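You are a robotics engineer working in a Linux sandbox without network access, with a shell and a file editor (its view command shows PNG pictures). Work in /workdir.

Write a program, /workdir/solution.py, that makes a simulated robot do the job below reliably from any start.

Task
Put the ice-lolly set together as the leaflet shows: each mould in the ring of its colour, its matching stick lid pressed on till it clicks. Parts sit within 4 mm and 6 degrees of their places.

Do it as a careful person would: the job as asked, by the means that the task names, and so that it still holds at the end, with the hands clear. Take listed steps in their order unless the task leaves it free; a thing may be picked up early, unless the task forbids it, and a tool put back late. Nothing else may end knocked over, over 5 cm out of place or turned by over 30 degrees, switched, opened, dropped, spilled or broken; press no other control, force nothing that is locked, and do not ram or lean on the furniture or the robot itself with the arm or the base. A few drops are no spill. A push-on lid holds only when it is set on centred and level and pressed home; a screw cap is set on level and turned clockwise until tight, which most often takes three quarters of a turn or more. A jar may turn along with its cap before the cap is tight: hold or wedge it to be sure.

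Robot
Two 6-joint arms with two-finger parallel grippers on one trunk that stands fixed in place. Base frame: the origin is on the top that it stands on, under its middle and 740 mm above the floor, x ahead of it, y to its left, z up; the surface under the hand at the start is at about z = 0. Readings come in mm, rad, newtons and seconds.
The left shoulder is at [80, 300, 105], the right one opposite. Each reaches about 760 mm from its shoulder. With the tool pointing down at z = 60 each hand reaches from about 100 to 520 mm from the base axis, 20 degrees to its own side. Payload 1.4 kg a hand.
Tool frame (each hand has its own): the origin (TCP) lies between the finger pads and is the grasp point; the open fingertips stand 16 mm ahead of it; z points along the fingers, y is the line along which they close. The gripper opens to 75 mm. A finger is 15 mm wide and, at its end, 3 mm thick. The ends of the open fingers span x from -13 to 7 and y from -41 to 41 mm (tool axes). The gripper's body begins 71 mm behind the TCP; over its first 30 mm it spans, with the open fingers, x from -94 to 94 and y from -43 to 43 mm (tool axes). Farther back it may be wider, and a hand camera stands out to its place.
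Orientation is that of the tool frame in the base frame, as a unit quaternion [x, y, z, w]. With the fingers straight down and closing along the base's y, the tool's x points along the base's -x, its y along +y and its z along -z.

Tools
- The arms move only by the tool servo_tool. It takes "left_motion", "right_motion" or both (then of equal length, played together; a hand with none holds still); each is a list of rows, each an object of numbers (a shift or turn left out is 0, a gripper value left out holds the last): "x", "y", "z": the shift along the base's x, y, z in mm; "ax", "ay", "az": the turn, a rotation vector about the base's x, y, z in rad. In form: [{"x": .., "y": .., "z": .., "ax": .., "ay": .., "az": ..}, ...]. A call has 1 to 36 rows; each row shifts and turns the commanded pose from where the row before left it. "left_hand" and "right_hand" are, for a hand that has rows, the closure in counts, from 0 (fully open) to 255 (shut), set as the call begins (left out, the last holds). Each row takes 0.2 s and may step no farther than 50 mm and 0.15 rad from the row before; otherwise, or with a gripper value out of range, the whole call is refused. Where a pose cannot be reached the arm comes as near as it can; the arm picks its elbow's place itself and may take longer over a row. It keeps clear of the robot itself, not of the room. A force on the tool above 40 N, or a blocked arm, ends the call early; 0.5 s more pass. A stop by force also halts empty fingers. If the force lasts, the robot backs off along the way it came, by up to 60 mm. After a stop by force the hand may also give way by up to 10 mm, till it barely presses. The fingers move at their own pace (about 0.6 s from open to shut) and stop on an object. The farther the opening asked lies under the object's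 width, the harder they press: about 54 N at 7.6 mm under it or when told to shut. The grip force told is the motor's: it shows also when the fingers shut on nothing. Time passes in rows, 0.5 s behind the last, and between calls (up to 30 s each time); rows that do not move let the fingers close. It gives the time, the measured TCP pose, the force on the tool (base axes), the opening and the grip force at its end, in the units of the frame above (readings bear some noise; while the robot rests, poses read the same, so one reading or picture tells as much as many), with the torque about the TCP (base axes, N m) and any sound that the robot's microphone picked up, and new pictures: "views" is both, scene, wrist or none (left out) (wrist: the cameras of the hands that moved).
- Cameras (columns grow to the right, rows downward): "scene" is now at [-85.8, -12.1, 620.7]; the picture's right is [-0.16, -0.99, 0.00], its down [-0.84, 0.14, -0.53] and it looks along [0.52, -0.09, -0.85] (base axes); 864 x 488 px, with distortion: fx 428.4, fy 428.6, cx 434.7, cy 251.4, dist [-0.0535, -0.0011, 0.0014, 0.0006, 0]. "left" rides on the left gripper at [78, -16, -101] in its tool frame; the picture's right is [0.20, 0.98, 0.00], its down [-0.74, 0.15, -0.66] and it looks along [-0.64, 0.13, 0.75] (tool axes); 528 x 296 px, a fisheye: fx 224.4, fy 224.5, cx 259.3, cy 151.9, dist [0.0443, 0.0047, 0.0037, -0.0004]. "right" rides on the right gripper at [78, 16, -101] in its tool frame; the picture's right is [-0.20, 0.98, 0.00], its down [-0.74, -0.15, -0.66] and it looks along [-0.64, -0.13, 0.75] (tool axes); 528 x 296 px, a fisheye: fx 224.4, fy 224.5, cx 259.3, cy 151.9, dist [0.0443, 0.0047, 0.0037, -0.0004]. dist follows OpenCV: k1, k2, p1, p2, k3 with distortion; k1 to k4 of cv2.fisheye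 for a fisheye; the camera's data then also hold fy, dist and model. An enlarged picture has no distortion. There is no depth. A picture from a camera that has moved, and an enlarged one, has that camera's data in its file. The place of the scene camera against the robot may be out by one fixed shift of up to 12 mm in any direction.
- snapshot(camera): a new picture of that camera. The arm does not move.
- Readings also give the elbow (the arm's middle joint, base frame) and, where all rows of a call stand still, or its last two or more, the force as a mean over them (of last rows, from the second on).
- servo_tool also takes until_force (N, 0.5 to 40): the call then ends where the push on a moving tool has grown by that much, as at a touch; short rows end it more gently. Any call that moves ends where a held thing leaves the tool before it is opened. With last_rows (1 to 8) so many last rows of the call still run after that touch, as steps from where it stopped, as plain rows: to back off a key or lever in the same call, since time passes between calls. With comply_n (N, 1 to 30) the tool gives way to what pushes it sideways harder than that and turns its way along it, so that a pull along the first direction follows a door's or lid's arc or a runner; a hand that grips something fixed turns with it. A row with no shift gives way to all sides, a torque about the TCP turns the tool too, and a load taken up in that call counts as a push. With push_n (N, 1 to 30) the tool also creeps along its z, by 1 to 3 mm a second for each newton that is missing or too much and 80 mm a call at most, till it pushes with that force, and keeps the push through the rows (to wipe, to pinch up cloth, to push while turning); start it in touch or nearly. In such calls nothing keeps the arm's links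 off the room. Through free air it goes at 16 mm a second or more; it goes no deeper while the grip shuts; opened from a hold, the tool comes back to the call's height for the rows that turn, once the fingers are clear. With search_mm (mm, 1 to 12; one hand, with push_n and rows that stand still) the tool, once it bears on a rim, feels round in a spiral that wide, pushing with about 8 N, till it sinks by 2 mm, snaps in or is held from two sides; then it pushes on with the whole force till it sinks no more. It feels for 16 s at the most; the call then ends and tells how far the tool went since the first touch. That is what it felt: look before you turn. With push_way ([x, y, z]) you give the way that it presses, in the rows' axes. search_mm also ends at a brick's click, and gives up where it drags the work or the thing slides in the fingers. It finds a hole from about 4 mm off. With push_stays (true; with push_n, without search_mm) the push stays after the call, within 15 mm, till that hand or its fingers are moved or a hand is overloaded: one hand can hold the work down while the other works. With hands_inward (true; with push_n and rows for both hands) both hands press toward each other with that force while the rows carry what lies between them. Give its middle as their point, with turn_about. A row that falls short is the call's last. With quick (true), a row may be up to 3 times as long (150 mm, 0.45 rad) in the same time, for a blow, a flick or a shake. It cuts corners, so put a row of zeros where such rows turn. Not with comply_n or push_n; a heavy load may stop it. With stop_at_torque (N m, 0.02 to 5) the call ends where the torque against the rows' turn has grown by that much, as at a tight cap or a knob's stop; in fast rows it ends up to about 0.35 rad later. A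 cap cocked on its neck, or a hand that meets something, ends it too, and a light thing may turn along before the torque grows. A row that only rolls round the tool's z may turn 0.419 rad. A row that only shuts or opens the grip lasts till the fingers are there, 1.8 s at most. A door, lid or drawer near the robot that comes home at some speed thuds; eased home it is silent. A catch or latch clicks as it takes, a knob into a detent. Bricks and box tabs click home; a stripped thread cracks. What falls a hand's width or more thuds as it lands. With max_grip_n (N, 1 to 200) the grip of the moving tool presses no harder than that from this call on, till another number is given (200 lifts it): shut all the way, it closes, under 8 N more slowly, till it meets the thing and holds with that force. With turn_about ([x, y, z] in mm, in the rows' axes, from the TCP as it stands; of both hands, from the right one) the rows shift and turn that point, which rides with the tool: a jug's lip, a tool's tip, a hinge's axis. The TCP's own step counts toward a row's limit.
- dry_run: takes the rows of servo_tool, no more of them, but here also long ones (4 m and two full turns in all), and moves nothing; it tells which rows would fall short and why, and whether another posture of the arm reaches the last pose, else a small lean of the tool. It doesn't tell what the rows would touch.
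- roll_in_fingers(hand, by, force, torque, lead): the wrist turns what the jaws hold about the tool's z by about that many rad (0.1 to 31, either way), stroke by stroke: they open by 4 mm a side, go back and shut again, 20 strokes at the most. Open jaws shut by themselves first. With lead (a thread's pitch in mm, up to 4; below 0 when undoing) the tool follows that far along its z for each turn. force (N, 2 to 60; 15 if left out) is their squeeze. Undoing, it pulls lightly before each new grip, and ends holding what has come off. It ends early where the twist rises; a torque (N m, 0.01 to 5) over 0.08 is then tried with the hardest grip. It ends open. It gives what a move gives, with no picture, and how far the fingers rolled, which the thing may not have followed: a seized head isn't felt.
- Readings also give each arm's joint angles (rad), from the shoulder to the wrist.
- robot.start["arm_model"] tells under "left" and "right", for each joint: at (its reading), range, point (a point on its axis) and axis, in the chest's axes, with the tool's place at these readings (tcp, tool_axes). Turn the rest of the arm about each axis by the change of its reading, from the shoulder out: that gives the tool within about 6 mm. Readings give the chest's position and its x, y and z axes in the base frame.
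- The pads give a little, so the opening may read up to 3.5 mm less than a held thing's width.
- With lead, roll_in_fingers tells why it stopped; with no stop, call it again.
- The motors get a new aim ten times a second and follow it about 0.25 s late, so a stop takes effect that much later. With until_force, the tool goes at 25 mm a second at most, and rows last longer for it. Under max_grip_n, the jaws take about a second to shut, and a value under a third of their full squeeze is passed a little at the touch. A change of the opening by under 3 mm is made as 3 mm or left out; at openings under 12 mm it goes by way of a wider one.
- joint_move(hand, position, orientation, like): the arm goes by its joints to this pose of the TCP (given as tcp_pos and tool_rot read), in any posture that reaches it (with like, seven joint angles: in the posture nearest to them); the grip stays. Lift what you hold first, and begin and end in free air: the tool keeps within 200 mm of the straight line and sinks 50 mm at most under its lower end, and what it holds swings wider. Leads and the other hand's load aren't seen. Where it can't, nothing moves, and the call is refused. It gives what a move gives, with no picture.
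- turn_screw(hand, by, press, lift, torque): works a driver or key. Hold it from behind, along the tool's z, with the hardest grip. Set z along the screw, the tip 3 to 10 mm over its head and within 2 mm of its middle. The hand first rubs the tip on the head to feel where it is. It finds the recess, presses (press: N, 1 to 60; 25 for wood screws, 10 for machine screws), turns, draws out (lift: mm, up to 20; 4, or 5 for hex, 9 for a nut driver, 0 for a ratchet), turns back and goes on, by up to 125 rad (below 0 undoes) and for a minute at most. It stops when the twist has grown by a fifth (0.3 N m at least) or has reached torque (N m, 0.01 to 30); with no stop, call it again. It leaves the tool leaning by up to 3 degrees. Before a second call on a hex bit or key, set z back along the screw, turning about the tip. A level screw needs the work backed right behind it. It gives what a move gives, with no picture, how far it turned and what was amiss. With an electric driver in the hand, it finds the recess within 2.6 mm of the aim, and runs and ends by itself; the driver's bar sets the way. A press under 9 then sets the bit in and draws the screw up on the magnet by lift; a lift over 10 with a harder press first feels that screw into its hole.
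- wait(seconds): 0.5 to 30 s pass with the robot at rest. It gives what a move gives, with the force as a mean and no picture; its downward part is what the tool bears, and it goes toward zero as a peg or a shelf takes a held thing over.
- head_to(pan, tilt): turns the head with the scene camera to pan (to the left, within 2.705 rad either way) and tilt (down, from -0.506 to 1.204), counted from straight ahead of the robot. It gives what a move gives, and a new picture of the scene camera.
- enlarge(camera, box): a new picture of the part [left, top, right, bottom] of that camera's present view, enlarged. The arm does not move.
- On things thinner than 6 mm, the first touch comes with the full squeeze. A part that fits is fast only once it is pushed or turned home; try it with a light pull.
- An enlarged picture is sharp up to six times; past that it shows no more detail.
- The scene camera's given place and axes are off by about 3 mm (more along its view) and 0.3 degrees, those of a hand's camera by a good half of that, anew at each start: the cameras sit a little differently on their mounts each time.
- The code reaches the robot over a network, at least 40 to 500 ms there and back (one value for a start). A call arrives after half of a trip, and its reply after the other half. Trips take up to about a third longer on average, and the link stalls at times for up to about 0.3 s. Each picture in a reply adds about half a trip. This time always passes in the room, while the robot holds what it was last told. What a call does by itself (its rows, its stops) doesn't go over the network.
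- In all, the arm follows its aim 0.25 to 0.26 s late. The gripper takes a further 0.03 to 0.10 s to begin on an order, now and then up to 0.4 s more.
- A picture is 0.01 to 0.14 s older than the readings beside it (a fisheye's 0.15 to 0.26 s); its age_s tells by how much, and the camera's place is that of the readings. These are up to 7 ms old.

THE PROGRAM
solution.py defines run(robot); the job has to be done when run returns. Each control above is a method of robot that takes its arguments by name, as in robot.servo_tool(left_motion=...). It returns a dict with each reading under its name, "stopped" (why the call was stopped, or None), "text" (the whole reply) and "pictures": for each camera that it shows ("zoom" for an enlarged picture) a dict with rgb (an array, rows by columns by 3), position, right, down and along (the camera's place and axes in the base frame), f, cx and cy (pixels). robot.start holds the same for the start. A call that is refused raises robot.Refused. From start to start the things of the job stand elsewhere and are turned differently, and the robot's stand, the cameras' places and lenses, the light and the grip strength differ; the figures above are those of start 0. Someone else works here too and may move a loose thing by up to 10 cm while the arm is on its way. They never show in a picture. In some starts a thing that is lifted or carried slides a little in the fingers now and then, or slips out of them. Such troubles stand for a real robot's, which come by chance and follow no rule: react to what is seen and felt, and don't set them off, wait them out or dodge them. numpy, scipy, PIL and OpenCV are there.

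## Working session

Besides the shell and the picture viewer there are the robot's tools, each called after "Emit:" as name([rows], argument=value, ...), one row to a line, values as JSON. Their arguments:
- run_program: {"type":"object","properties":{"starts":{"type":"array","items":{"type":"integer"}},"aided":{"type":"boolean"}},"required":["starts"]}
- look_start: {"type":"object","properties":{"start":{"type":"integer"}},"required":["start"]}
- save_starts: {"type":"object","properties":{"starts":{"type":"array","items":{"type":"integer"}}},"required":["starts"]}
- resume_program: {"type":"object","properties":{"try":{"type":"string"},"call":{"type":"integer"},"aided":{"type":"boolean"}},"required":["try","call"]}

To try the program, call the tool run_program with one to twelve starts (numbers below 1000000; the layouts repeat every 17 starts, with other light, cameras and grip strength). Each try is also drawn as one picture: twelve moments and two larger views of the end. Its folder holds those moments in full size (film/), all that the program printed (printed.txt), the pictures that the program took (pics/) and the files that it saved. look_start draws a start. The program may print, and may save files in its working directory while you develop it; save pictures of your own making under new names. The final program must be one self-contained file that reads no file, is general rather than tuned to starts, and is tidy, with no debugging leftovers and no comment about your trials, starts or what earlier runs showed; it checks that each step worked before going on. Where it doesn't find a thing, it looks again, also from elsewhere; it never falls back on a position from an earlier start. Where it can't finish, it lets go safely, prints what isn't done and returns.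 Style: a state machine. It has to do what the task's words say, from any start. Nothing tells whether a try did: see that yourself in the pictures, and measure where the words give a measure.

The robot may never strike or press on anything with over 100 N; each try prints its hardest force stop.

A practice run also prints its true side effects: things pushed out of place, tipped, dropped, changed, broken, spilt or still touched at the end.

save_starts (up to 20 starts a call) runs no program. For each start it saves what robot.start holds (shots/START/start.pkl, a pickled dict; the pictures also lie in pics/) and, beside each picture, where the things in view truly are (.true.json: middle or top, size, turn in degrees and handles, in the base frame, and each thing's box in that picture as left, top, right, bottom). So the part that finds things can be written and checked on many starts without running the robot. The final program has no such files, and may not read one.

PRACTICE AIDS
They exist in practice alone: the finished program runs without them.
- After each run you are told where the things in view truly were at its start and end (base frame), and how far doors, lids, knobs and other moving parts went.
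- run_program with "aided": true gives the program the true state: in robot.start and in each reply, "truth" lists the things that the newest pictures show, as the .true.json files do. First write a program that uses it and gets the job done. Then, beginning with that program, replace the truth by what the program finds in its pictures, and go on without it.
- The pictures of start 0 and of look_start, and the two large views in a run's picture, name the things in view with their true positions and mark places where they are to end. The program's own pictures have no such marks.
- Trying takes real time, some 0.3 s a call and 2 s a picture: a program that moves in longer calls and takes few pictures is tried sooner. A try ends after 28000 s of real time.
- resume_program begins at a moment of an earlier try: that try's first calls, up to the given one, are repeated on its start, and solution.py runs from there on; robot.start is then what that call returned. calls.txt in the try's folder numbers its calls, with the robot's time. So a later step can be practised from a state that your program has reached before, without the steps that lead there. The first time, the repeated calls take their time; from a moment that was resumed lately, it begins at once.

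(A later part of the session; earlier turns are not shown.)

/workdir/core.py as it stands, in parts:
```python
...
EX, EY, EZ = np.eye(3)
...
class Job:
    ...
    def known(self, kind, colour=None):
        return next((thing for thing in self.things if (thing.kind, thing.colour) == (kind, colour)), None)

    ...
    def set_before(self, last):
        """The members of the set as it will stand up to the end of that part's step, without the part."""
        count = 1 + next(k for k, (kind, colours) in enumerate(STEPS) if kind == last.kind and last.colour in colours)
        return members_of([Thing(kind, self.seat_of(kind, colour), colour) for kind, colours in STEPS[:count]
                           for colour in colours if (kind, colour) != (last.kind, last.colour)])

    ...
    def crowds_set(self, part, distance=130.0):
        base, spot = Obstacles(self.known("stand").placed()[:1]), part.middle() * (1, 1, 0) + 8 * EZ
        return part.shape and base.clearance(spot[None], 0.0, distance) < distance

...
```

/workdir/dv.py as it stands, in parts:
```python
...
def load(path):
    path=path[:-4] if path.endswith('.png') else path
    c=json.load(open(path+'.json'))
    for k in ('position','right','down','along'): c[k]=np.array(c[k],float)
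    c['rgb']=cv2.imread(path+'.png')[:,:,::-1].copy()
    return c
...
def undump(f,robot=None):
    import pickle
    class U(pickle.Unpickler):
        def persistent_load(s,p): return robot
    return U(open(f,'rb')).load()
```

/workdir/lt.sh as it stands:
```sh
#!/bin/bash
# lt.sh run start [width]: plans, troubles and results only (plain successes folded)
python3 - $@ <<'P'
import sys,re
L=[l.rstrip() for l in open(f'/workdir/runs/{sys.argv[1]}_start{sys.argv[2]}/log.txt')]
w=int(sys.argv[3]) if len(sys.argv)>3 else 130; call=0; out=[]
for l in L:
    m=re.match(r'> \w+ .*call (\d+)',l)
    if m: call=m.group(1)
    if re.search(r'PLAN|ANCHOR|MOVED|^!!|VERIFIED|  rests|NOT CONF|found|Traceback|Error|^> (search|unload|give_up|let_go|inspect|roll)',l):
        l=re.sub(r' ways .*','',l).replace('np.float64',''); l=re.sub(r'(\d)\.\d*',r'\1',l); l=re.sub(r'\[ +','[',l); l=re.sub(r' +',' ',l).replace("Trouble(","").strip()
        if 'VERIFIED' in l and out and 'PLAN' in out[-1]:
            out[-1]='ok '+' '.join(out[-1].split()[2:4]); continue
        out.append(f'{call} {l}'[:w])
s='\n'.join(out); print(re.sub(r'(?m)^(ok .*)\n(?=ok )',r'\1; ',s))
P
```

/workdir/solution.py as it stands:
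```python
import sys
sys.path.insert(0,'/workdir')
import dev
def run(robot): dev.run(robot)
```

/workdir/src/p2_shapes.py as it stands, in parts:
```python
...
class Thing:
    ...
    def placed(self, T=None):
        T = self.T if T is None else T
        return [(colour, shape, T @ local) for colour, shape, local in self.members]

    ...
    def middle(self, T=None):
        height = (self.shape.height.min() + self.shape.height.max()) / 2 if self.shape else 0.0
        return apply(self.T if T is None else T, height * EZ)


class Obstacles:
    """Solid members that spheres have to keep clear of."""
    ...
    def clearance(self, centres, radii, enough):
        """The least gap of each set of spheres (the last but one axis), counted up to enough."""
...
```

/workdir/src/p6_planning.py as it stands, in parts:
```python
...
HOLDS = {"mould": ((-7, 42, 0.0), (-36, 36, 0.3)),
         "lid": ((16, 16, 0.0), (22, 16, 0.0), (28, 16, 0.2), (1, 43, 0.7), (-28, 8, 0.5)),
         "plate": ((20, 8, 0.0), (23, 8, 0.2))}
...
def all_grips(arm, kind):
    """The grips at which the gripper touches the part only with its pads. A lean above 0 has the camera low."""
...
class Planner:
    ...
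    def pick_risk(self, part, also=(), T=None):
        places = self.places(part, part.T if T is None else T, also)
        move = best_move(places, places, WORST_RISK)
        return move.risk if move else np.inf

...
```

```bash
cd /workdir && awk '/> seat_plate/{n++} n>=1 && n<=2{print}' runs/042_start134/log.txt | cut -c1-190 | head -90
```

```text
> seat_plate plate call 61
   #62 t151.8 r bring 4  off [-0.4  0.9 -0.9] 0.3d F [-1.3, -1.2, -1.5] gap 9.5
   #63 t152.8 r settle 2  off [ 0.5  0.7 -0.3] 0.3d F [-1.2, -1.7, -2.4] gap 9.5
  fit15 seat_plate plate at [319.1  32.6  79. ] t0.2 moved [-2.1 -1.2 -1.7] 0.4d n=655 share=0.64 | vs truth [-0.9 -0.4  2. ] t0
   #65 t154.2 r bring 3  off [-0.7 -0.6 -0.6] 0.6d F [0.0, 1.1, -1.1] gap 9.5
  fit16 seat_plate plate at [319.7  33.2  80.5] t0.6 moved [-2.2 -0.3 -1.8] 0.5d n=647 share=0.64 | vs truth [-1.3  0.2  2.5] t0
   #67 t156.0 r bring 8 {'until_force': 14} off [-0.9 -0.6 18.8] 0.3d F [-1.2, -1.4, -0.5] gap 9.5 ** stopped in row 5 (right hand): the force on the tool changed by as much as was asked; th
!! seat_plate Trouble('the plate did not go down into its place')
PRINT seat_plate: the plate did not go down into its place
> recover plate call 67
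   #68 t157.6 r recover 5  off [-0.8 -0.4 -2.2] 0.7d F [-0.8, -0.6, -1.1] gap 9.5
> check  call 68
   #69 t164.2 r sweep 30  off [ 5.7 -0.9 -6.3] 2.4d F [0.2, -0.1, -0.7] gap 9.5
  fit17 NOT CONFIRMED stand [320.6  33.    0. ] t0 
> survey  call 70
  fit18 NOT CONFIRMED stand [320.6  33.    0. ] t0 
> choose  call 79
> audit plate call 79
> check  call 79
> choose  call 80
> unload plate call 80
> carry plate call 80
   #81 t177.7 r sweep 36  off [-6.1 -1.1 -1.9] 1.3d F [-0.5, 0.1, -1.7] gap 9.5
   #82 t178.9 r sweep 3  off [-1.  -2.  -0.5] 0.8d F [0.2, 0.1, -0.8] gap 9.5
   #drift [ 0.6 -0.2 -0.2]
  fit19 measure_hold[0] plate at [ 265.3 -334.7   46.9] t1.5 moved [ 0.9 -0.3 -0.4] 0.8d n=857 share=0.84 | vs truth [-0.7 -0.7 -0.1] t2
> lay_down plate call 83
  fit20 learn right doubt 7 miss -1.0 marks +2 q [-0.2 -0.2  2.2  1.2 -0.3 -2. ] err [-0.  -0.1  0.5  3.4 -1.6  6.3] [17.4 -8.8 -3.5]
   #85 t180.5 r settle 2  off [-0.2 -1.3 -1.7] 0.4d F [-1.2, 1.4, -1.8] gap 9.5
   #86 t181.5 r settle 2  off [ 0.8 -0.3 -0.7] 0.2d F [1.2, 0.5, -1.1] gap 9.5
   #87 t184.2 r lay_down 10 {'until_force': 7} off [-1.2  1.3  0.2] 0.3d F [1.2, 0.2, 2.3] gap 9.5 ** stopped in row 10 (right hand): the force on the tool changed by as much as was asked; t
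> release plate call 87
   #88 t185.8 r set_fingers 4 {'right_hand': 160} off [ 0.8  0.2 -0. ] 0.3d F [-0.3, -0.4, 0.5] gap 27.6
   #89 t189.0 r release 13  off [ 0.7 -1.   0.7] 0.3d F [-0.5, 1.0, -0.8] gap 27.6
> verify plate call 89
   #90 t196.8 r sweep 36  off [ 5.4  0.5 -2. ] 1.0d F [0.0, 0.4, -1.7] gap 27.6
   #91 t197.5 r sweep 1  off [ 5.   0.6 -1.6] 0.9d F [0.2, 0.5, -1.2] gap 27.6
  fit21 judge plate at [ 265.7 -331.    13.6] t0.1 moved [ 0.3  1.2 -0.4] 0.3d n=1049 share=0.98 | vs truth [ 0.7 -0.  -0.4] t0
  rests plate [ 265.7 -331.    13.6] t0
> check  call 92
> choose  call 93
> search plate call 93
> choose  call 104
  PLAN plate [ 265.7 -331.    13.6] t0 right w8 lean 8 r0.3 to SEAT ways at [ 0.  0. 20.] z [-0.01, 0.13, -0.99] [[0, -7, 55]] [[0, 0, 34]] [[0, 0, 34]] [[-7, 0, 55]] cpu 0.0
> reach plate call 104
   #105 t204.8 r set_fingers 4 {'right_hand': 160} off [ 4.4  0.9 -0.9] 0.7d F [0.2, -0.3, -0.9] gap 27.6
   #106 t212.6 r sweep 36  off [2.9 0.3 1.9] 1.1d F [0.3, 0.7, 1.0] gap 27.6
   #107 t213.4 r sweep 1  off [2.8 0.3 1.6] 1.0d F [-0.4, 1.2, 0.0] gap 27.6
  fit22 learn right doubt 7 miss 0.8 marks +9 q [-0.  -0.3  2.2  1.2 -0.1 -1.8] err [-0.  -0.2  0.4  3.5 -1.7  6.3] [17.7 -8.9 -4.2]
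   #drift [ 0.8  0.5 -0. ]
  fit23 reach[0] plate at [ 265.3 -330.8   14.3] t0.5 moved [-0.4  0.2  0.7] 0.5d n=763 share=0.82 | vs truth [0.3 0.2 0.3] t0
> approach plate call 109
   #110 t217.6 r approach 15 {'until_force': 12} off [1.7 0.7 1. ] 0.7d F [1.2, 0.2, 0.0] gap 27.6
   #111 t218.6 r settle 2  off [1.5 0.4 0.7] 0.5d F [-0.8, -0.2, 0.2] gap 27.6
   #112 t219.6 r settle 2  off [-1.6 -0.1 -0.8] 0.3d F [0.0, 0.1, -0.3] gap 27.6
   #113 t220.6 r settle 2  off [-0.5  0.6 -0.6] 0.3d F [-0.5, 0.5, -0.3] gap 27.6
> grasp plate call 113
   #114 t222.1 r set_fingers 4 {'right_hand': 255} off [ 0.4  1.4 -0.3] 0.3d F [-1.3, 0.0, -0.1] gap 9.5
   #115 t224.5 r grasp 9  off [ 0.6  2.2 -0.1] 0.4d F [-0.8, -1.0, -2.2] gap 9.5
  fit24 measure_hold[0] plate at [ 265.6 -329.8   49.1] t0.6 moved [-0.2 -1.   0.8] 0.3d n=851 share=0.78 | vs truth [0.6 0.2 1.1] t0
> carry plate call 116
   #117 t232.4 r sweep 34  off [ 0.5 -1.   2.5] 0.7d F [-1.2, -2.8, -1.4] gap 9.5
  fit25 measure_hold[0] plate at [321.3  32.2  92.3] t0.4 moved [ 0.2  0.4 -0.3] 0.1d n=852 share=0.79 | vs truth [1.3 1.2 3.3] t1
> seat_plate plate call 118
   #119 t234.1 r bring 4  off [ 0.5  0.1 -0.3] 0.9d F [1.2, 0.5, -1.4] gap 9.5
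   #120 t235.1 r settle 2  off [ 1.7 -0.6 -1.5] 0.7d F [1.0, 2.1, -1.3] gap 9.5
   #121 t236.1 r settle 2  off [-0.  -0.8 -0.4] 0.5d F [1.1, 1.8, -0.9] gap 9.5
  fit26 seat_plate plate at [318.3  30.9  78.8] t0.7 moved [-2.2 -1.2 -1.8] 0.3d n=672 share=0.70 | vs truth [-1.7 -0.1  2.8] t1
   #123 t237.5 r bring 3  off [-0.1  1.   1.4] 0.4d F [0.6, 0.1, -1.0] gap 9.5
   #124 t238.4 r settle 2  off [0.9 0.9 1.5] 0.4d F [-1.3, -1.7, -2.1] gap 9.5
   #125 t239.4 r settle 2  off [-0.9 -1.4 -1.3] 0.3d F [0.2, -0.2, -0.9] gap 9.5
   #126 t240.4 r settle 2  off [1.2 1.2 2.2] 0.5d F [-1.1, -1.8, -2.1] gap 9.5
  fit27 seat_plate plate at [321.6  35.3  83.2] t0.6 moved [-2.5 -0.3 -1.7] 0.4d n=694 share=0.71 | vs truth [-0.4  0.3  2.2] t1
   #128 t241.8 r bring 3  off [1.3 0.5 1.1] 0.4d F [0.1, 0.7, -0.5] gap 9.5
   #129 t242.8 r settle 2  off [-1.  -1.  -1.1] 0.3d F [-0.3, 0.7, -1.3] gap 9.5
   #130 t243.7 r settle 2  off [0.8 1.4 1.6] 0.4d F [-1.5, -2.2, -2.4] gap 9.5
   #131 t244.8 r settle 2  off [-0.8 -0.6 -1.5] 0.3d F [-1.1, -0.2, -1.6] gap 9.5
  fit28 seat_plate plate at [320.5  31.8  79.6] t0.3 moved [-1.8 -0.9 -1.8] 0.3d n=703 share=0.71 | vs truth [-1.5 -0.2  1.6] t0
   #133 t246.2 r bring 3  off [-1.3 -1.4 -2.4] 0.7d F [2.1, 1.4, -1.0] gap 9.5
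   #134 t247.2 r settle 2  off [1.  1.4 1.5] 0.3d F [-0.4, -0.3, -0.2] gap 9.5
   #135 t248.2 r settle 2  off [-0.6 -0.7 -2.4] 0.4d F [1.1, 1.0, -0.9] gap 9.5
   #136 t249.1 r settle 2  off [0.4 1.4 0.4] 0.2d F [-0.3, 0.0, -1.0] gap 9.5
  fit29 seat_plate plate at [321.3  33.9  81.1] t0.1 moved [-1.6 -1.5 -2. ] 0.3d n=693 share=0.70 | vs truth [-0.7 -0.1  2.1] t0
   #138 t251.1 r bring 8 {'until_force': 14} off [-1.9 -0.8 18.3] 1.1d F [-1.9, -1.7, -0.8] gap 9.5 ** stopped in row 6 (right hand): the force on the tool changed by as much as was asked; t
!! seat_plate Trouble('the plate did not go down into its place')
PRINT seat_plate: the plate did not go down into its place
> recover plate call 138
   #139 t252.7 r recover 5  off [ 0.1 -2.4 -4. ] 1.2d F [0.0, -0.7, -2.3] gap 9.5
> check  call 139
   #140 t259.8 r sweep 32  off [ 7.   0.8 -6.6] 2.1d F [-0.2, 0.8, -1.3] gap 9.7
```

```bash
cd /workdir && cp solution.py /tmp/x.py && cp keep/v1.py solution.py && python3 - <<'E'
import cv2,numpy as np
d='/workdir/runs/042_start134/'
a=cv2.imread(d+'fit018.jpg'); print(a.shape)
h,w=a.shape[:2]
a=a[int(h*.2):int(h*.75),int(w*.2):int(w*.62)]
import glob
b=cv2.imread(d+'fit155.jpg'); print(b.shape)
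a=cv2.resize(a,(864,int(864*a.shape[0]/a.shape[1])))
H=max(a.shape[0],b.shape[0]); p=lambda x: np.pad(x,((0,H-x.shape[0]),(0,0),(0,0)))
cv2.imwrite('/workdir/v/pl.png',np.hstack([p(a),p(b)]))
E
grep -n "fit15[3-6]" runs/042_start134/log.txt | cut -c1-200; python3 -c "
import json;t=json.load(open('/workdir/runs/042_start134/end.json'));print(t['white rack plate'],t['steel lolly stand'])"; sed -n '/^def find_stand/,/^def /p' src/p4_finding.py; sed -n '/def confirms/,/def find_parts/p' src/p4_finding.py
```

```text
(1382, 2454, 3)
(486, 864, 3)
753:  fit153 seat_plate plate at [315.1  36.8  80.8] t0.2 moved [-1.1  0.3  0.1] 0.2d n=706 share=0.74 | vs truth [ 1.1 -0.2 -0.2] t0
755:  fit154 measure_hold[0] plate at [318.   36.3  59. ] t0.7 moved [-0.5 -0.  -0.1] 0.1d n=699 share=0.64 | vs truth [ 1.   0.3 -1. ] t1
761:  fit155 judge plate at [317.3  36.3  56.4] t3.6 moved [ 1.5 -0.8  0.4] 3.6d n=824 share=0.96 | vs truth [ 0.3  1.3 -0.6] t4
764:  fit156 NOT CONFIRMED stand [315.8  37.1  -0. ] t0 
{'name': 'white rack plate', 'centre': [317.0, 35.0, 68.0], 'size': [236.0, 152.0, 34.0], 'yaw': 0.0, 'tilt': 4, 'foot_top_z': [46.0, 89.0]} {'name': 'steel lolly stand', 'centre': [316.0, 36.0, 34.0], 'size': [240.0, 156.0, 68.0], 'yaw': 0.0, 'tilt': 0, 'foot_top_z': [0.0, 68.0]}
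def find_stand(view):
    _, saturation, value = np.moveaxis(view.hsv, -1, 0)
    dark = np.clip(0.95 - value, 0, 0.45) * (saturation < 0.25) * (1 - view.mask("teal")) * (value > 0.15)
    base = MODELS["stand"][0][1]
    T, _ = search_level(view, dark, np.vstack([border(base, -9), border(base, -40)]), border(base, 12),
                        (330, -50, 0), (150, 280, rad(90)), (14, 14, rad(7.5)))
    fit = fit_stand(view, T)
    if fit.count < 50:
        return None
    return Thing("stand", fit.T if thick_pin_lead(view, fit.T) > 0 else fit.T @ spin(2, np.pi))


def blobs(mask, least):
    def confirms(self, thing):
        """Whether nothing in the view speaks against a thing being where it is believed to be."""
        if thing.shape:
            shown, missing = self.agreement(thing, self.view.mask(thing.colour))
            return missing <= 0.2 * shown + 0.1 * self.view.silhouette(thing.placed())[0].sum()
        if thing.kind == "plate":
            fit = fit_thing(thing, self.view, NEARBY, 8, self.things)
        elif thing.kind.endswith("rack"):
            fit = fit_thing(thing, self.view, ON_TABLE, 10)
        elif thing.kind == "stand" and not any(other.seated for other in self.things):
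            fit = fit_stand(self.view, thing.T)
        else:
            return True
        distance, angle = apart(fit.T, thing.T)
        return fit.count > 20 and fit.share > 0.35 and distance < 4 and angle < 0.04

    def unrest(self, part):
        """How far a part is sunk into the furniture or, if it lies on its side, how far its rim floats."""
        skin = SKINS[part.kind]
        gaps = self.furniture.clearance(apply(part.T, skin)[:, None], 0.0, 10.0)
        floating = gaps[np.hypot(skin[:, 0], skin[:, 1]) > 20].min() if abs(part.T[2, 2]) < 0.9 else 0.0
        return max(-gaps.min(), 0.6 * floating)

    def guesses(self, kind, patch, mask, count):
        """Distinct resting poses that put the most of a part on a patch and the least on background."""
        view, shape = self.view, SHAPES[kind]
        eye, ray = view.T[:3, 3], view.rays(patch.mean(0))[0]
        across = axial_pose(eye, ray)[:3, :2]
        cells = np.stack(np.meshgrid(*[np.arange(-52, 53) * 2.0] * 2), -1) @ across.T
        ranked = []
        for face, T in surfaces(self.things):
            level = apply(T, face.high * EZ)[2] + 22
            centre = view.on_level(patch.mean(0), level)[0]
            if level > eye[2] - 20 or face.distance(apply(inv(T), centre - 22 * EZ)) > 50:
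                continue
            pixels = view.project(centre + cells)
            feature = np.float32(view.sample(mask, pixels) - 0.8 * self.missing(centre + cells, pixels))
            for rest in RESTING[kind]:
                rest = shifted(rest, centre - 22 * EZ)
                stamp = np.zeros((61, 61), np.float32)
                for corners in shape.corners(rest, 12):
                    flat = (corners - eye) @ across / ((corners - eye) @ ray)[:, None] * norm(centre - eye)
                    cv2.fillConvexPoly(stamp, cv2.convexHull(np.int32(flat * 4 + 240)), 1.0, shift=3)
                _, score, _, (column, row) = cv2.minMaxLoc(cv2.matchTemplate(feature, stamp, cv2.TM_CCORR))
                place = view.on_level(pixels[row + 30, column + 30], level)[0]
                if np.all(np.abs(apply(inv(T), place) - face.middle)[:2] < face.half[:2] + 10):
                    score = score / norm(centre - eye) ** 2 * (1 if rest[2, 2] < 0.99 else 1.1)
                    ranked.append((score, shifted(rest, place - centre)))
        chosen = []
        for _, T in sorted(ranked, key=lambda item: -item[0]):
            wanted = len(chosen) < count and not any(alike(T, C, 9, 0.6) for C in chosen)
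            if wanted and self.unrest(Thing(kind, T)) < 3.2:
                chosen.append(T)
        if kind == "lid":
            seats = [thing.T @ pose((x, y, LID_RACK_TOP))
                     for thing in self.things if thing.kind == "lid rack" for x, y, _ in LID_HOLES]
            seats += [thing.T for thing in self.things if thing.kind == "mould"]
            chosen += [T for T in seats if norm(np.cross(T[:3, 3] - eye, ray)) < 30]
        return chosen

    def locate(self, kind, colour, mask):
        """The best explanation of some of the mask by a part, at rest or leaning on something, and its merit (mm2)."""
        results = [(0.0, None, 0.0)]
        for patch in blobs(mask, 30)[:4]:
            for T in self.guesses(kind, patch, mask, 6):
                for slack, weight in ((AT_REST, 1.0), (LEANING, 0.85)):
                    part = Thing(kind, T, colour)
                    fit = fit_thing(part, self.view, slack, 12, self.things)
                    T = part.T = fit.T
                    shown, missing = self.agreement(part, mask)
                    merit = weight * (shown - 2 * missing) * (0.3 + 0.7 * fit.share) / max(1, self.unrest(part) - 1.5)
                    results.append((merit, part, shown))
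                    if fit.share > 0.85 or merit < 0.2 * max(result[0] for result in results):
                        break
        merit, part, shown = max(results, key=lambda result: result[0])
        if part:
            rival = max(m for m, other, _ in results if other is None or not alike(other.T, part.T, 14, 0.35))
            pixel = (norm(part.middle() - self.view.T[:3, 3]) / self.view.focal[0]) ** 2
            part.sure = shown * pixel > 700 and merit > max(1.1 * rival, 0.55 * shown)
            merit *= pixel
        return part, merit

    def find_parts(self, colour, kinds):
```

View /workdir/v/pl.png

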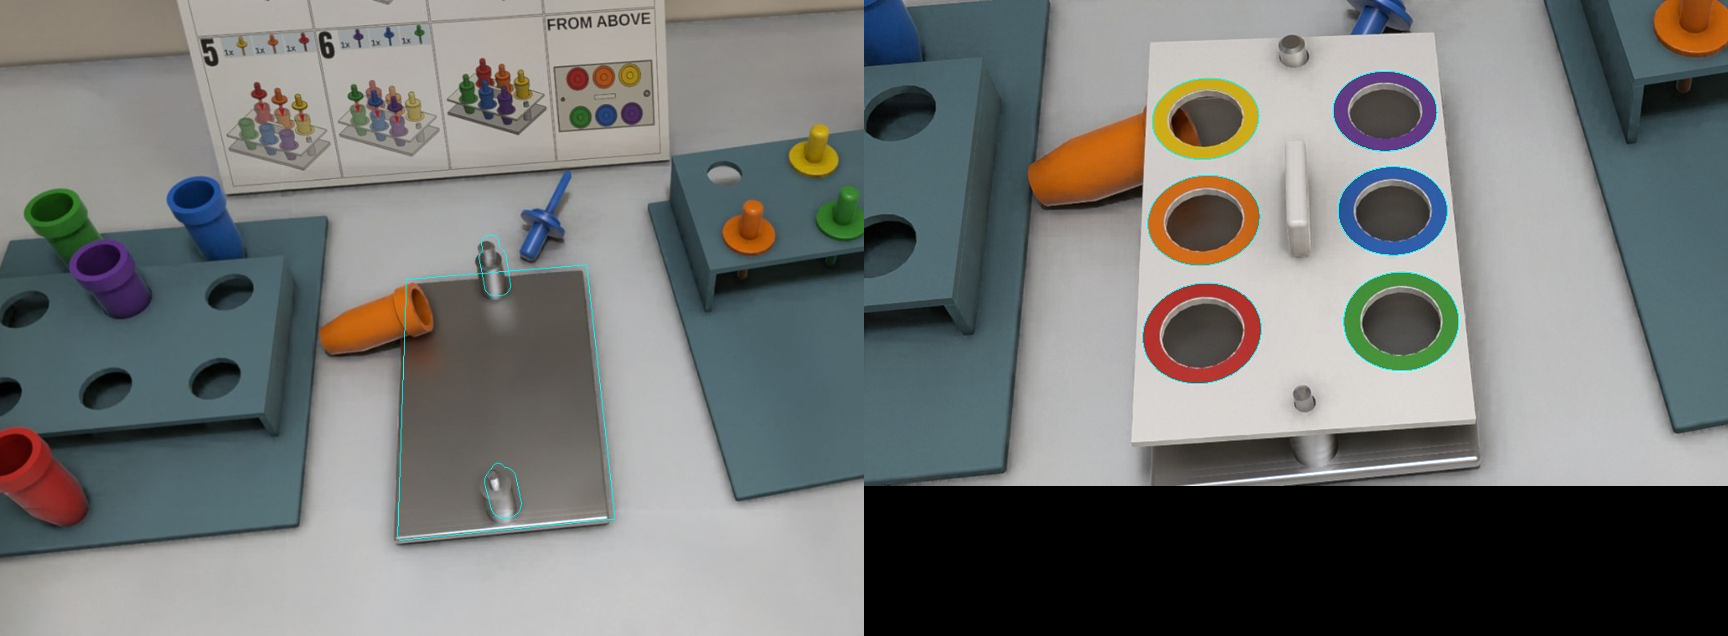

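```bash
cd /workdir && head -75 runs/042_start134/log.txt | grep -v "^   #" | cut -c1-200; sed -n '1,/^def find_stand/p' src/p4_finding.py
```

```text
> begin  call 0
> calibrate  call 12
  fit1 learn left doubt 32 miss 5.9 marks +5 q [-0.7 -0.   2.1  1.1 -1.   1.3] err [0.2 0.1 0.1 0.8 1.  0.3] [ 2.1  2.  -0.1]
  fit2 learn left doubt 19 miss 4.2 marks +4 q [ 0.6 -0.   1.7  1.3  0.4 -0.4] err [ 0.2 -0.3  0.1  1.   1.6  0.6] [3.5 2.3 0.3]
  fit3 learn left doubt 12 miss 3.6 marks +5 q [-0.3 -0.1  1.7  1.1 -0.6 -1. ] err [ 0.2  0.3 -0.2  1.1  1.9  0.7] [3.3 3.1 1.1]
  fit4 learn left doubt 7 miss -1.0 marks +2 q [ 0.5 -0.7  2.1  1.2  0.5  1. ] err [ 0.1  0.2 -0.3  1.2  1.8  0.7] [3.  3.8 0.2]
  fit5 learn left doubt 7 miss 2.0 marks +3 q [ 0.1 -0.   1.8  1.   0.2  1.5] err [ 0.3  0.4 -0.5  1.2  1.8  0.8] [ 3.   2.5 -0.2]
  fit6 learn right doubt 32 miss 16.0 marks +7 q [-0.3 -0.1  1.8  1.1 -0.3  1. ] err [-0.4  0.5  0.3  1.5 -0.8  5.6] [ 5.2  1.5 -0.6]
  fit7 learn right doubt 24 miss 12.4 marks +9 q [ 0.7 -0.3  2.3  0.7  0.8 -1.2] err [-0.7 -0.   0.6  3.2 -1.3  5.4] [16.6 -3.7 -2.3]
  fit8 learn right doubt 19 miss 3.0 marks +6 q [ 1.  -0.3  2.2  1.1  0.8  1.8] err [-0.5 -0.1  0.6  3.2 -1.7  5.6] [16.9 -6.5 -2.2]
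  fit9 learn right doubt 11 miss 1.7 marks +9 q [ 0.5  0.3  1.5  1.3  0.5 -1. ] err [-0.2  0.   0.8  3.  -1.7  6. ] [16.9 -7.7 -1.1]
  fit10 learn right doubt 7 miss 1.0 marks +9 q [-0.3 -0.6  2.2  0.9 -0.5 -1.9] err [ 0.   0.1  0.7  3.2 -1.6  6.3] [17.1 -8.8 -1.7]
> check  call 37
> choose  call 39
> search  call 39
> choose  call 50
  PLAN plate [ 295.6 -268.2   13.6] t0 right w8 lean 22 r0.2 to SEAT ways at [ 0. -0. 20.] z [0.03, -0.38, -0.92] [[-2, 21, 51]] [[0, 0, 34]] [[0, 0, 34]] [[-21, 0, 51]] cpu 4.7
> reach plate call 50
  fit11 learn right doubt 7 miss 1.0 marks +10 q [ 0.4 -0.1  2.1  1.2  0.4  1.8] err [ 0.  -0.1  0.6  3.3 -1.6  6.3] [17.3 -8.8 -3. ]
  fit12 reach[0] plate at [ 295.3 -268.2   14.2] t0.8 moved [-0.2 -0.   0.6] 0.7d n=755 share=0.80 | vs truth [ 0.3 -0.2  0.2] t0
> approach plate call 54
> grasp plate call 56
  fit13 measure_hold[0] plate at [ 295.7 -270.    49.1] t0.8 moved [ 1.5 -1.7  0.9] 0.4d n=848 share=0.85 | vs truth [ 1.7 -1.   1.1] t0
> carry plate call 59
  fit14 measure_hold[0] plate at [318.7  31.8  89.9] t0.3 moved [-0.5 -0.3  0.1] 0.1d n=855 share=0.84 | vs truth [0.7 1.8 2.9] t0
> seat_plate plate call 61
  fit15 seat_plate plate at [319.1  32.6  79. ] t0.2 moved [-2.1 -1.2 -1.7] 0.4d n=655 share=0.64 | vs truth [-0.9 -0.4  2. ] t0
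  fit16 seat_plate plate at [319.7  33.2  80.5] t0.6 moved [-2.2 -0.3 -1.8] 0.5d n=647 share=0.64 | vs truth [-1.3  0.2  2.5] t0
!! seat_plate Trouble('the plate did not go down into its place')
PRINT seat_plate: the plate did not go down into its place
> recover plate call 67
> check  call 68
  fit17 NOT CONFIRMED stand [320.6  33.    0. ] t0 
> survey  call 70
  fit18 NOT CONFIRMED stand [320.6  33.    0. ] t0 
> choose  call 79
> audit plate call 79
> check  call 79
> choose  call 80
> unload plate call 80
> carry plate call 80


# ---------------------------------------------------------------------------
# Finding the furniture, the stand and the plate in a picture of the whole table
# ---------------------------------------------------------------------------

ON_TABLE = (8, 8, 0.01, 1e-5, 1e-5, 0.1)


def dots(start, end, spacing=12.0):
    return np.linspace(start, end, 2 + int(norm(np.subtract(end, start)) / spacing))


def border(box, grow, spacing=20.0):
    """Points round the upper face of a box, that far outside its edge."""
    (a, b, _), (c, d, z) = box.low - grow, box.high + (grow, grow, 0)
    corners = [(a, b, z), (c, b, z), (c, d, z), (a, d, z)]
    return np.vstack([dots(corners[k - 1], corners[k], spacing) for k in range(4)])


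def search_level(view, feature, wanted, unwanted, centre, spans, steps):
    """The level pose at which a feature image is highest on some points and lowest on others."""
    probes = np.vstack([wanted, unwanted])
    weights = np.r_[np.full(len(wanted), 1 / len(wanted)), np.full(len(unwanted), -1 / len(unwanted))]
    feature = cv2.GaussianBlur(feature.astype(np.float32), (0, 0), 1.5)
    steps = np.array(steps, float)
    for _ in range(4):
        xs, ys, yaws = (c + np.arange(-s, s + 1e-6, d) for c, s, d in zip(centre, spans, steps))
        grid = np.array(list(product(xs, ys, [0.0])))
        scores = np.array([view.sample(feature, view.project(grid[:, None] + apply(spin(2, yaw), probes))) @ weights
                           for yaw in yaws])
        k, n = np.unravel_index(scores.argmax(), scores.shape)
        centre, spans, steps = (grid[n, 0], grid[n, 1], yaws[k]), 1.5 * steps * (np.array(spans) > 0), steps / 2
    return flat_pose(centre[0], centre[1], 0, centre[2]), float(scores.max())


def find_table(view):
    """The table's corner between the two walls."""
    bare = (view.hsv[..., 1] < 0.08) & (view.hsv[..., 2] > 0.3)
    inside, outside = ([*dots((-g, g, 0), (-g, 1100, 0), 40), *dots((-g, g, 0), (-500, g, 0), 25)] for g in (9, -9))
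    return Thing("table", search_level(view, bare, inside, outside, (780, -700, 0), (160, 260, 0), (10, 10, 1))[0])


def find_leaflet(view):
    """The leaflet, by the lines between its panels."""
    grey = view.image.mean(-1)
    lines = cv2.morphologyEx(cv2.GaussianBlur(grey, (0, 0), 1), cv2.MORPH_BLACKHAT, np.ones((9, 9)))
    lines = cv2.dilate(np.clip(lines / (grey + 0.1), 0, 0.1) * 10, np.ones((3, 3)))
    tilt = MODELS["leaflet"][0][2]

    def grid(shift):
        upright = [dots((0, y + shift, 10), (0, y + shift, 200), 24) for y in np.linspace(-203, 203, 5)]
        level = [dots((0, -200, z + shift), (0, 200, z + shift), 24) for z in (8, 136)]
        return apply(tilt, np.vstack(upright + level))

    T, _ = search_level(view, lines, grid(0), grid(9), (590, -30, 0), (110, 260, rad(12)), (5, 5, rad(2)))
    panels_off = [(*apply(T, y * EY)[:2], yaw_of(T)) for y in np.linspace(-203, 203, 5)]
    T, score = max((search_level(view, lines, grid(0), grid(9), centre, (24, 12, rad(6)), (2, 2, rad(0.75)))
                    for centre in panels_off), key=lambda result: result[1])
    return Thing("leaflet", T) if score > 0.15 else None


def find_basket(view):
    """The washing basket, roughly by the cloth in it and then by its bright rim."""
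    cloth = blobs(view.mask("teal") * (view.hsv[..., 1] > 0.5), (view.focal[0] / 25) ** 2)
    if not cloth:
        return None
    points = view.on_level(cloth[0][::20], 90)
    centre = (np.median(points[:, 0]) + 20, np.percentile(points[:, 1], 1) + 70, 0)
    grey = np.minimum(view.image.min(-1), 1.2)
    ridges = np.minimum(cv2.morphologyEx(cv2.GaussianBlur(grey, (0, 0), 1), cv2.MORPH_TOPHAT, np.ones((15, 15))), 0.12)

    def rim(grow):
        points = border(MODELS["basket"][0][1], grow, 10.0) - 2 * EZ
        return points[np.any(np.abs(points[:, :2]) < (125, 45), axis=1)]

    return Thing("basket", search_level(view, ridges, rim(-4), rim(3), centre, (90, 30, rad(15)), (3, 3, rad(1.5)))[0])


def find_rack(view, kind, side):
    thing = Thing(kind, HERE)
    board, roof = thing.members[0][1], thing.members[1][1]
    centre = (360, side * 290, 0)
    eye = view.T[:3, 3] - centre
    inside = np.vstack([border(board, -8), border(roof, -8)])
    outside = np.vstack([border(board, 14) - (0, 0, 8), border(roof, 14)])
    beside = np.all([np.isinf(box.ray_hit(HERE, eye, unit(outside - eye))) for _, box, _ in thing.members], 0)
    thing.T, score = search_level(view, view.mask("teal") * (view.hsv[..., 1] < 0.5), inside, outside[beside],
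                                  centre, (140, 260, rad(36)), (14, 14, rad(6)))
    thing.T = fit_thing(thing, view, ON_TABLE, 10).T
    return thing if score > 0.3 else None


def levelling(view, racks):
    """The small move of the camera that puts the racks on the table top; rounded edges make them look 1 mm lower."""
    if not racks:
        return HERE
    feet = np.array([fit_thing(rack, view, (10, 10, 15, 0.003, 0.003, 0.05), 10).T[:3, 3] for rack in racks])
    middle = feet.mean(0)
    across = feet[:, 1] - middle[1]
    slope = across @ feet[:, 2] / (across @ across + 200.0 ** 2)
    return shifted(turned(HERE, -slope * EX, middle), -(middle[2] + 1) * EZ)


def centring(view):
    """The small move of the camera that puts the arms' dark foot plates where they stand."""
    def rim(grow):
        points = np.vstack([apply(T, border(foot, grow, 8.0)) for _, foot, T in MODELS["robot"][1:]])
        return points[np.abs(points[:, 1]) < 255]

    dark = np.clip(0.8 - view.hsv[..., 2], 0, 0.4)
    return inv(search_level(view, dark, rim(-1.5), rim(1.5), (0, 0, 0), (22, 22, rad(0.8)), (2, 2, rad(0.4)))[0])


def steel_outline(view, T):
    """The stand's edge against the table, looked for near where the pose puts it."""
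    hull = cv2.convexHull(np.float32(view.project(MODELS["stand"][0][1].corners(T)[0])))[:, 0].astype(float)
    sides = [(dots(a, b, 6)[2:-2], unit(b - a)) for a, b in zip(hull, np.roll(hull, -1, 0))]
    points = np.vstack([p for p, _ in sides])
    normals = np.vstack([np.tile((d[1], -d[0]), (len(p), 1)) for p, d in sides])
    steps = np.arange(-12, 16, 0.5)
    pixels = points[:, None] + steps[:, None] * normals[:, None]
    grey, saturation = view.sample(view.image, pixels).mean(-1), view.sample(view.hsv, pixels)[..., 1]
    beyond = np.min([np.roll(grey, -k, 1) for k in range(3, 13)], 0)
    rise = (beyond - np.roll(grey, 3, 1))[:, 3:-13]
    rows, at = np.arange(len(points)), rise.argmax(1) + 3
    window = at[:, None] + np.arange(-3, 6)
    near = grey[rows[:, None], window]
    share = np.clip((near - near[:, :1]) / (near[:, -1:] - near[:, :1] + 1e-6), 0, 1)
    points = points + (steps[window[:, -1]] - 0.5 * (share.sum(1) - 0.5))[:, None] * normals
    colourless = (saturation[rows, at + 8] < 0.1) & (saturation[rows, at - 3] < 0.3)
    good = (rise.max(1) > 0.1) & colourless & view.shows(points)
    return view.grazing(points[good], normals[good])


def pin_contrast(view, T, x, radius):
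    """How sharply the sides and the top of a pin of that radius show at that end of the stand."""
    top = apply(T, (x, 0, PIN_TOP))
    toward = unit((top - view.T[:3, 3]) * (1, 1, 0))
    turns = np.r_[np.full(6, -np.pi / 2), np.linspace(-1.2, 1.2, 6), np.full(6, np.pi / 2)]
    outward = np.cos(turns)[:, None] * toward + np.sin(turns)[:, None] * np.cross(EZ, toward)
    drop = np.r_[np.linspace(13, 3, 6), np.full(6, 2.0), np.linspace(3, 13, 6)]
    best = 0.0
    for shift in product(np.arange(-1.5, 1.6, 0.5), repeat=2):
        rims = top + (*shift, 0) - drop[:, None] * EZ + np.multiply.outer((radius - 0.8, radius + 0.8), outward)
        inner, outer = view.sample(view.image, view.project(rims)).mean(-1)
        best = max(best, float(np.mean(np.sqrt(np.abs(np.log((inner + 0.02) / (outer + 0.02)))))))
    return best


def fit_stand(view, T):
    for scales in ((6, 4, 2, 1), (1, 0.7, 0.5)):
        fit = fit_body(MODELS["stand"][:1], T, {"steel": steel_outline(view, T)}, ON_TABLE, scales)
        T = fit.T
    return fit


def thick_pin_lead(view, T):
    """Positive if the thick pin is at the +x end of the pose."""
    return sum(np.sign(x) * (pin_contrast(view, T, x, PIN_RADII[1]) - pin_contrast(view, T, x, PIN_RADII[0]))
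               for x in (-PIN_X, PIN_X))


def find_stand(view):
```

```bash
cd /workdir && sed -n '384,490p' src/p6_planning.py; for s in 041_start117 038_start49; do ./lt.sh ${s%_*} ${s#*start} 120 | head -5; done; cat dv.py | head -60
```

```text
REGRIP_RISK, GOOD_RISK, POOR_RISK, DEAD_END_RISK, WORST_RISK = 1.2, 2.5, 3.5, 9.0, 16.0


class Planner:
    """Chooses the next carry of a part, given everything on the table."""

    def __init__(self, arms, things):
        self.arms, self.things = arms, things
        self.grips = {(arm, kind): all_grips(arm, kind) for arm in arms for kind in HOLDS}
        self.eye = None
        self.failed = []

    def space(self, arm, *without):
        other_arm = [member for other in self.arms if other is not arm for member in other.members()]
        return Space(arm, members_of(self.things, *without) + other_arm + [MAST_GUARD])

    def places(self, part, T, also=(), wanted=(True, True)):
        places = [Place(self.space(arm, part).plus(list(also)), part, T, self.grips[arm, part.kind], some)
                  for arm, some in zip(self.arms, wanted)]
        for place in places:
            place.risks += self.distrust(place.tools)
        return places

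    def distrust(self, tools):
        """The added risk of tool poses like those with which a part could not be taken."""
        palms = tools[..., :3, :] @ (0, 0, -60, 1)
        return sum(2.0 * (norm(palms - apply(tool, -60 * EZ)) < 25) for tool in self.failed)

    def to_seat(self, part, seat, limit):
        """The carry to the seat or, if that is much safer, to a spot from which the seat is easily reached."""
        starts, ends = self.places(part, part.T), self.places(part, seat)
        direct = best_move(starts, ends, limit, seating=True)
        if direct and direct.risk < GOOD_RISK:
            return direct
        risk = min(self.pick_risk(part), limit)
        rough = risk > POOR_RISK and self.extricate(part, risk - REGRIP_RISK)
        if rough or risk == limit:
            return rough
        return self.aside(part, seat, [], direct.risk - REGRIP_RISK if direct else WORST_RISK) or direct

    def rolling_ways(self, part):
        """The ways along which a lying part is free to roll, each with the risk of taking it afterwards."""
        others, skin = Obstacles(members_of(self.things, part)), apply(part.T, part.skin())
        for way in np.outer((1, -1), unit(np.cross(part.T[:3, 2], EZ))) if abs(part.T[2, 2]) < 0.7 else ():
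            gaps = others.clearance(skin + np.linspace(0, STROKE, 5)[:, None, None] * way, 0.0, 1.0)
            if gaps.min() > min(gaps[0], 0.0) - 1.5:
                yield way, min(self.pick_risk(part, T=shifted(part.T, STROKE * way)), WORST_RISK)

    def extricate(self, part, limit):
        """A rough hold or a stroke with which a part can be got out of a tight place."""
        choices = list(product([self.space(arm, part) for arm in self.arms], STRETCHES[part.kind]))
        trials = [trial for space, stretch in choices for trial in pinches(space, part, *stretch)]
        trials += [(risk + REGRIP_RISK + onward / 2, *how) for way, onward in self.rolling_ways(part) if onward < limit
                   for space, stretch in choices if stretch[2] < 40
                   for risk, *how in strokes(space, part, way, *stretch[:3])]
        trials = [(risk + self.distrust(tool), space, tool, *rest) for risk, space, tool, *rest in trials]
        for risk, space, *how in sorted(trials, key=lambda trial: trial[0]):
            take = risk < limit and Stance(space, part, part.T, *how)
            if take:
                return Move(risk, take, None)
        return None

    def aside(self, part, seat, keep_off, limit=WORST_RISK):
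        """The carry to a free spot for which the risk of this and the following carry is least."""
        starts, ends = self.places(part, part.T), self.places(part, seat)
        if not best_move(starts, starts, 2 * limit):
            return None
        wanted = [np.isfinite(np.minimum(a.risks.min(1), b.risks.min(1))) for a, b in zip(starts, ends)]
        best = None
        for count, T in enumerate(free_spots(part, self.things, keep_off, self.eye)):
            if count > (200 if limit > DEAD_END_RISK or not best else 70 if limit > GOOD_RISK else 0):
                break
            spots = self.places(part, T, keep_off, wanted)
            second = best_move(spots, ends, min(limit, DEAD_END_RISK), seating=True)
            onward = second.risk if second else DEAD_END_RISK
            first = onward < limit and best_move(starts, spots, limit - onward)
            if first:
                best, limit = first, first.risk + onward
        return best

    def pick_risk(self, part, also=(), T=None):
        places = self.places(part, part.T if T is None else T, also)
        move = best_move(places, places, WORST_RISK)
        return move.risk if move else np.inf

    def stance_for(self, arm, part, hold, width, T, limit):
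        """How the arm can put down at a pose a part that it holds in that way."""
        places = [Place(self.space(arm, part), part, T, Grips([inv(hold)], [width], [0.0]))]
        move = best_move(places, places, 2 * limit)
        return move and move.put

    def set_down(self, arm, part, hold, width, seat):
        """Where the arm can lay down the part in its hand, if need be from a small height, to take it again."""
        spots, ends = list(islice(free_spots(part, self.things, [], self.eye), 300)), self.places(part, seat)
        best, least = None, np.inf
        for height, limit in ((0, GOOD_RISK), (4, GOOD_RISK), (10, WORST_RISK)):
            for T in spots:
                put = self.stance_for(arm, part, hold, width, shifted(T, height * EZ), limit)
                if put:
                    second = best_move(self.places(part, T), ends, DEAD_END_RISK, seating=True)
                    onward = second.risk if second else DEAD_END_RISK + min(self.pick_risk(part, T=T), WORST_RISK)
                    risk = height / 4 + onward
                    if risk < least:
                        best, least = put, risk
                if least < GOOD_RISK + height / 4:
                    return best
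        return best
40 PLAN orange mould [385 132 24 ] t73 left w42 lean 60 r0 to [506 81 85 ] t0
58 rests orange mould [511 80 39] t1
ok plate [295; ok yellow mould; ok orange mould
135 PLAN red mould [248 349 51 ] t1 left w42 lean 30 r0 to SEAT
156 MOVED red lolly mould [253, 81, 68] -> [252, 83, 55] t 0 call 157
39 PLAN orange mould [385 133 24 ] t73 left w42 lean 60 r0 to [506 81 85 ] t0
54 rests orange mould [511 80 39] t2
ok plate [294; ok yellow mould
101 PLAN orange mould [511 80 39] t2 left w42 lean 30 r0 to SEAT
124 MOVED orange lolly mould [317, 80, 68] -> [317, 81, 55] t 0 call 125
import json, cv2, numpy as np
def load(path):
    path=path[:-4] if path.endswith('.png') else path
    c=json.load(open(path+'.json'))
    for k in ('position','right','down','along'): c[k]=np.array(c[k],float)
    c['rgb']=cv2.imread(path+'.png')[:,:,::-1].copy()
    return c
def proj(c,P):
    d=np.asarray(P,float)-c['position']
    x,y,z=d@c['right'],d@c['down'],d@c['along']
    m=c.get('model')
    if m=='fisheye':
        r=np.hypot(x,y)+1e-9; t=np.arctan2(r,z); k=c['dist']
        s=t*(1+k[0]*t**2+k[1]*t**4+k[2]*t**6+k[3]*t**8)/r; x,y=x*s,y*s
    else:
        x,y=x/z,y/z
        if m:
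            k=c['dist']; r=x*x+y*y; s=1+k[0]*r+k[1]*r*r+k[4]*r**3
            x,y=x*s+2*k[2]*x*y+k[3]*(r+2*x*x),y*s+k[2]*(r+2*y*y)+2*k[3]*x*y
    return np.stack([c['cx']+c['f']*x,c['cy']+c.get('fy',c['f'])*y],-1)
def rect(c,o,ex,ey,w,h,s):
    X,Y=np.meshgrid((np.arange(int(w*s))+.5)/s-w/2,(np.arange(int(h*s))+.5)/s-h/2)
    uv=proj(c,np.array(o)+X[...,None]*np.array(ex)-Y[...,None]*np.array(ey)).astype(np.float32)
    return cv2.remap(c['rgb'],uv[...,0],uv[...,1],cv2.INTER_CUBIC)
def grid(im,w,h,s,step=10):
    im=im.copy()
    for x in range(-(int(w/2)//step)*step,int(w/2)+1,step):
        u=int((x+w/2)*s); cv2.line(im,(u,0),(u,8),(255,255,0),1); cv2.putText(im,str(x),(u-10,20),0,0.35,(255,255,0),1)
        for y in range(-(int(h/2)//step)*step,int(h/2)+1,step):
            v=int((h/2-y)*s); cv2.circle(im,(u,v),1,(0,255,255),-1)
    for y in range(-(int(h/2)//step)*step,int(h/2)+1,step):
        v=int((h/2-y)*s); cv2.putText(im,str(y),(2,v+4),0,0.35,(255,255,0),1)
    return im
def save(f,rgb): cv2.imwrite(f,np.ascontiguousarray(rgb[:,:,::-1]))
def overlay(view, items, scale=1, pts=None):
    im=np.clip(view.image*200,0,255).astype(np.uint8)
    im=cv2.resize(im,None,fx=scale,fy=scale,interpolation=cv2.INTER_CUBIC)
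    for shape,T in items:
        m=np.zeros(im.shape[:2],np.uint8)
        for rim in shape.corners(T,64):
            uv=(np.clip(view.project(rim),-3e3,3e3)+.5)*scale-.5
            cv2.fillConvexPoly(m,cv2.convexHull(np.round(uv*8).astype(np.int32)),1,shift=3)
        cv2.drawContours(im,cv2.findContours(m,cv2.RETR_EXTERNAL,cv2.CHAIN_APPROX_NONE)[0],-1,(0,255,255),1)
    return np.ascontiguousarray(im[:,:,::-1])
def truth(s):
    T={}
    for cam in ('left','right','scene'):
        for o in json.load(open(f'/workdir/shots/{s}/pics/000_{cam}.true.json'))['things']: T[o['name']]=o
    return T
def undump(f,robot=None):
    import pickle
    class U(pickle.Unpickler):
        def persistent_load(s,p): return robot
    return U(open(f,'rb')).load()
```

```bash
cd /workdir && ls runs/042_start134/*.pkl | head -5; python3 - <<'E'
from bench import *
for f in ('state_39_choose','state_50_choose'):
    J=undump(f'runs/042_start134/{f}.pkl')
    print(f,[ (t.name) for t in J.things])
    for n in (('mould','orange'),('stand',None)):
        t=J.known(*n)
        if t: print(t.name,t.middle(),t.T[:3,2].round(2),t.sure,t.cleared)
J.planner.grips={(arm,kind):all_grips(arm,kind) for arm in J.arms for kind in HOLDS}
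p=J.known('mould','orange'); print(J.crowds_set(p),J.crowds_set(p,5)); built=J.set_before(p)
print(J.planner.pick_risk(p),J.planner.pick_risk(p,built))
base=Obstacles(J.known("stand").placed()[:1]); print(base.clearance((p.middle()*(1,1,0)+8*EZ)[None],0.0,130))
E
sed -n '/^class Obstacles/,$p' src/p2_shapes.py; sed -n '/^def free_spots/,/^REGRIP/p' src/p6_planning.py
```

```text
runs/042_start134/cases.pkl
runs/042_start134/state_104_choose.pkl
runs/042_start134/state_118_seat_plate.pkl
runs/042_start134/state_138_recover.pkl
runs/042_start134/state_150_choose.pkl
state_39_choose ['robot', 'table', 'leaflet', 'basket', 'mould rack', 'lid rack', 'plate', 'yellow mould', 'yellow lid', 'orange mould', 'orange lid', 'red mould', 'red lid', 'purple mould', 'purple lid', 'blue mould', 'blue lid', 'green mould', 'green lid']
orange mould [389.9 131.   20.3] [ 0.3 -1.   0.1] True False
state_50_choose ['robot', 'table', 'leaflet', 'basket', 'mould rack', 'lid rack', 'plate', 'yellow mould', 'yellow lid', 'orange mould', 'orange lid', 'red mould', 'red lid', 'purple mould', 'purple lid', 'blue mould', 'blue lid', 'green mould', 'green lid', 'stand']
orange mould [389.9 131.   20.3] [ 0.3 -1.   0.1] True False
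stand [320.6  33.    0. ] [-0.  0.  1.] True False
True False
inf inf
20.39175671526516
class Obstacles:
    """Solid members that spheres have to keep clear of."""

    def __init__(self, members):
        self.solids = []
        for _, shape, T in members:
            if shape.solid:
                corners = np.vstack(shape.corners(T, 12))
                self.solids.append((shape, inv(T), corners.min(0) - 1, corners.max(0) + 1))

    def clearance(self, centres, radii, enough):
        """The least gap of each set of spheres (the last but one axis), counted up to enough."""
        points = centres.reshape(-1, 3)
        radii = np.broadcast_to(radii, centres.shape[:-1]).ravel()
        gap = np.full(len(points), float(enough))
        if len(points):
            low, high = (points.T - radii - enough).copy(), (points.T + radii + enough).copy()
            least, most = low.min(1), high.max(1)
            for shape, to_local, a, b in self.solids:
                if np.all(least < b) and np.all(most > a):
                    near = np.flatnonzero((low[2] < b[2]) & (low[1] < b[1]) & (high[1] > a[1])
                                          & (low[0] < b[0]) & (high[0] > a[0]))
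                    if len(near):
                        gap[near] = np.minimum(gap[near], shape.distance(apply(to_local, points[near])) - radii[near])
        return gap.reshape(centres.shape[:-1]).min(-1)
def free_spots(part, things, keep_off, eye):
    """Poses on the table or a board, well clear of everything and in sight of the scene camera."""
    faces = [thing.placed()[0] for thing in things if thing.kind in ("table", "mould rack", "lid rack")]
    others = Obstacles([member for member in members_of(things, part) + keep_off
                        if all(member[1] is not face for _, face, _ in faces)])
    skin, rests = part.skin(14.0), RESTS[part.kind]
    middle = np.flatnonzero(norm(skin[:, :2]) < (np.inf if part.shape else 25))
    for x, y, yaw in RANDOM.uniform((130, -640, 0), (560, 520, 2 * np.pi), (6000, 3)):
        T = flat_pose(x, y, 0, yaw) @ rests[RANDOM.integers(len(rests))]
        table, *boards = [np.max(np.abs(apply(inv(F) @ T, skin) - face.middle)[:, :2] - face.half[:2], 1)
                          for _, face, F in faces]
        if table.max() < -60 and all(beyond[middle].max() < -10 or beyond.min() > 10 for beyond in boards):
            T = shifted(T, BOARD_TOP * any(beyond.min() < 0 for beyond in boards) * EZ)
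            sight_line = part.middle(T) + np.outer(np.arange(30, 200, 8.0), unit(eye - part.middle(T)))
            if (others.clearance(apply(T, skin), 0.0, 25.0) >= (25 if part.shape else 12)
                    and others.clearance(sight_line, 0.0, 12.0) >= 12):
                yield T


REGRIP_RISK, GOOD_RISK, POOR_RISK, DEAD_END_RISK, WORST_RISK = 1.2, 2.5, 3.5, 9.0, 16.0
```

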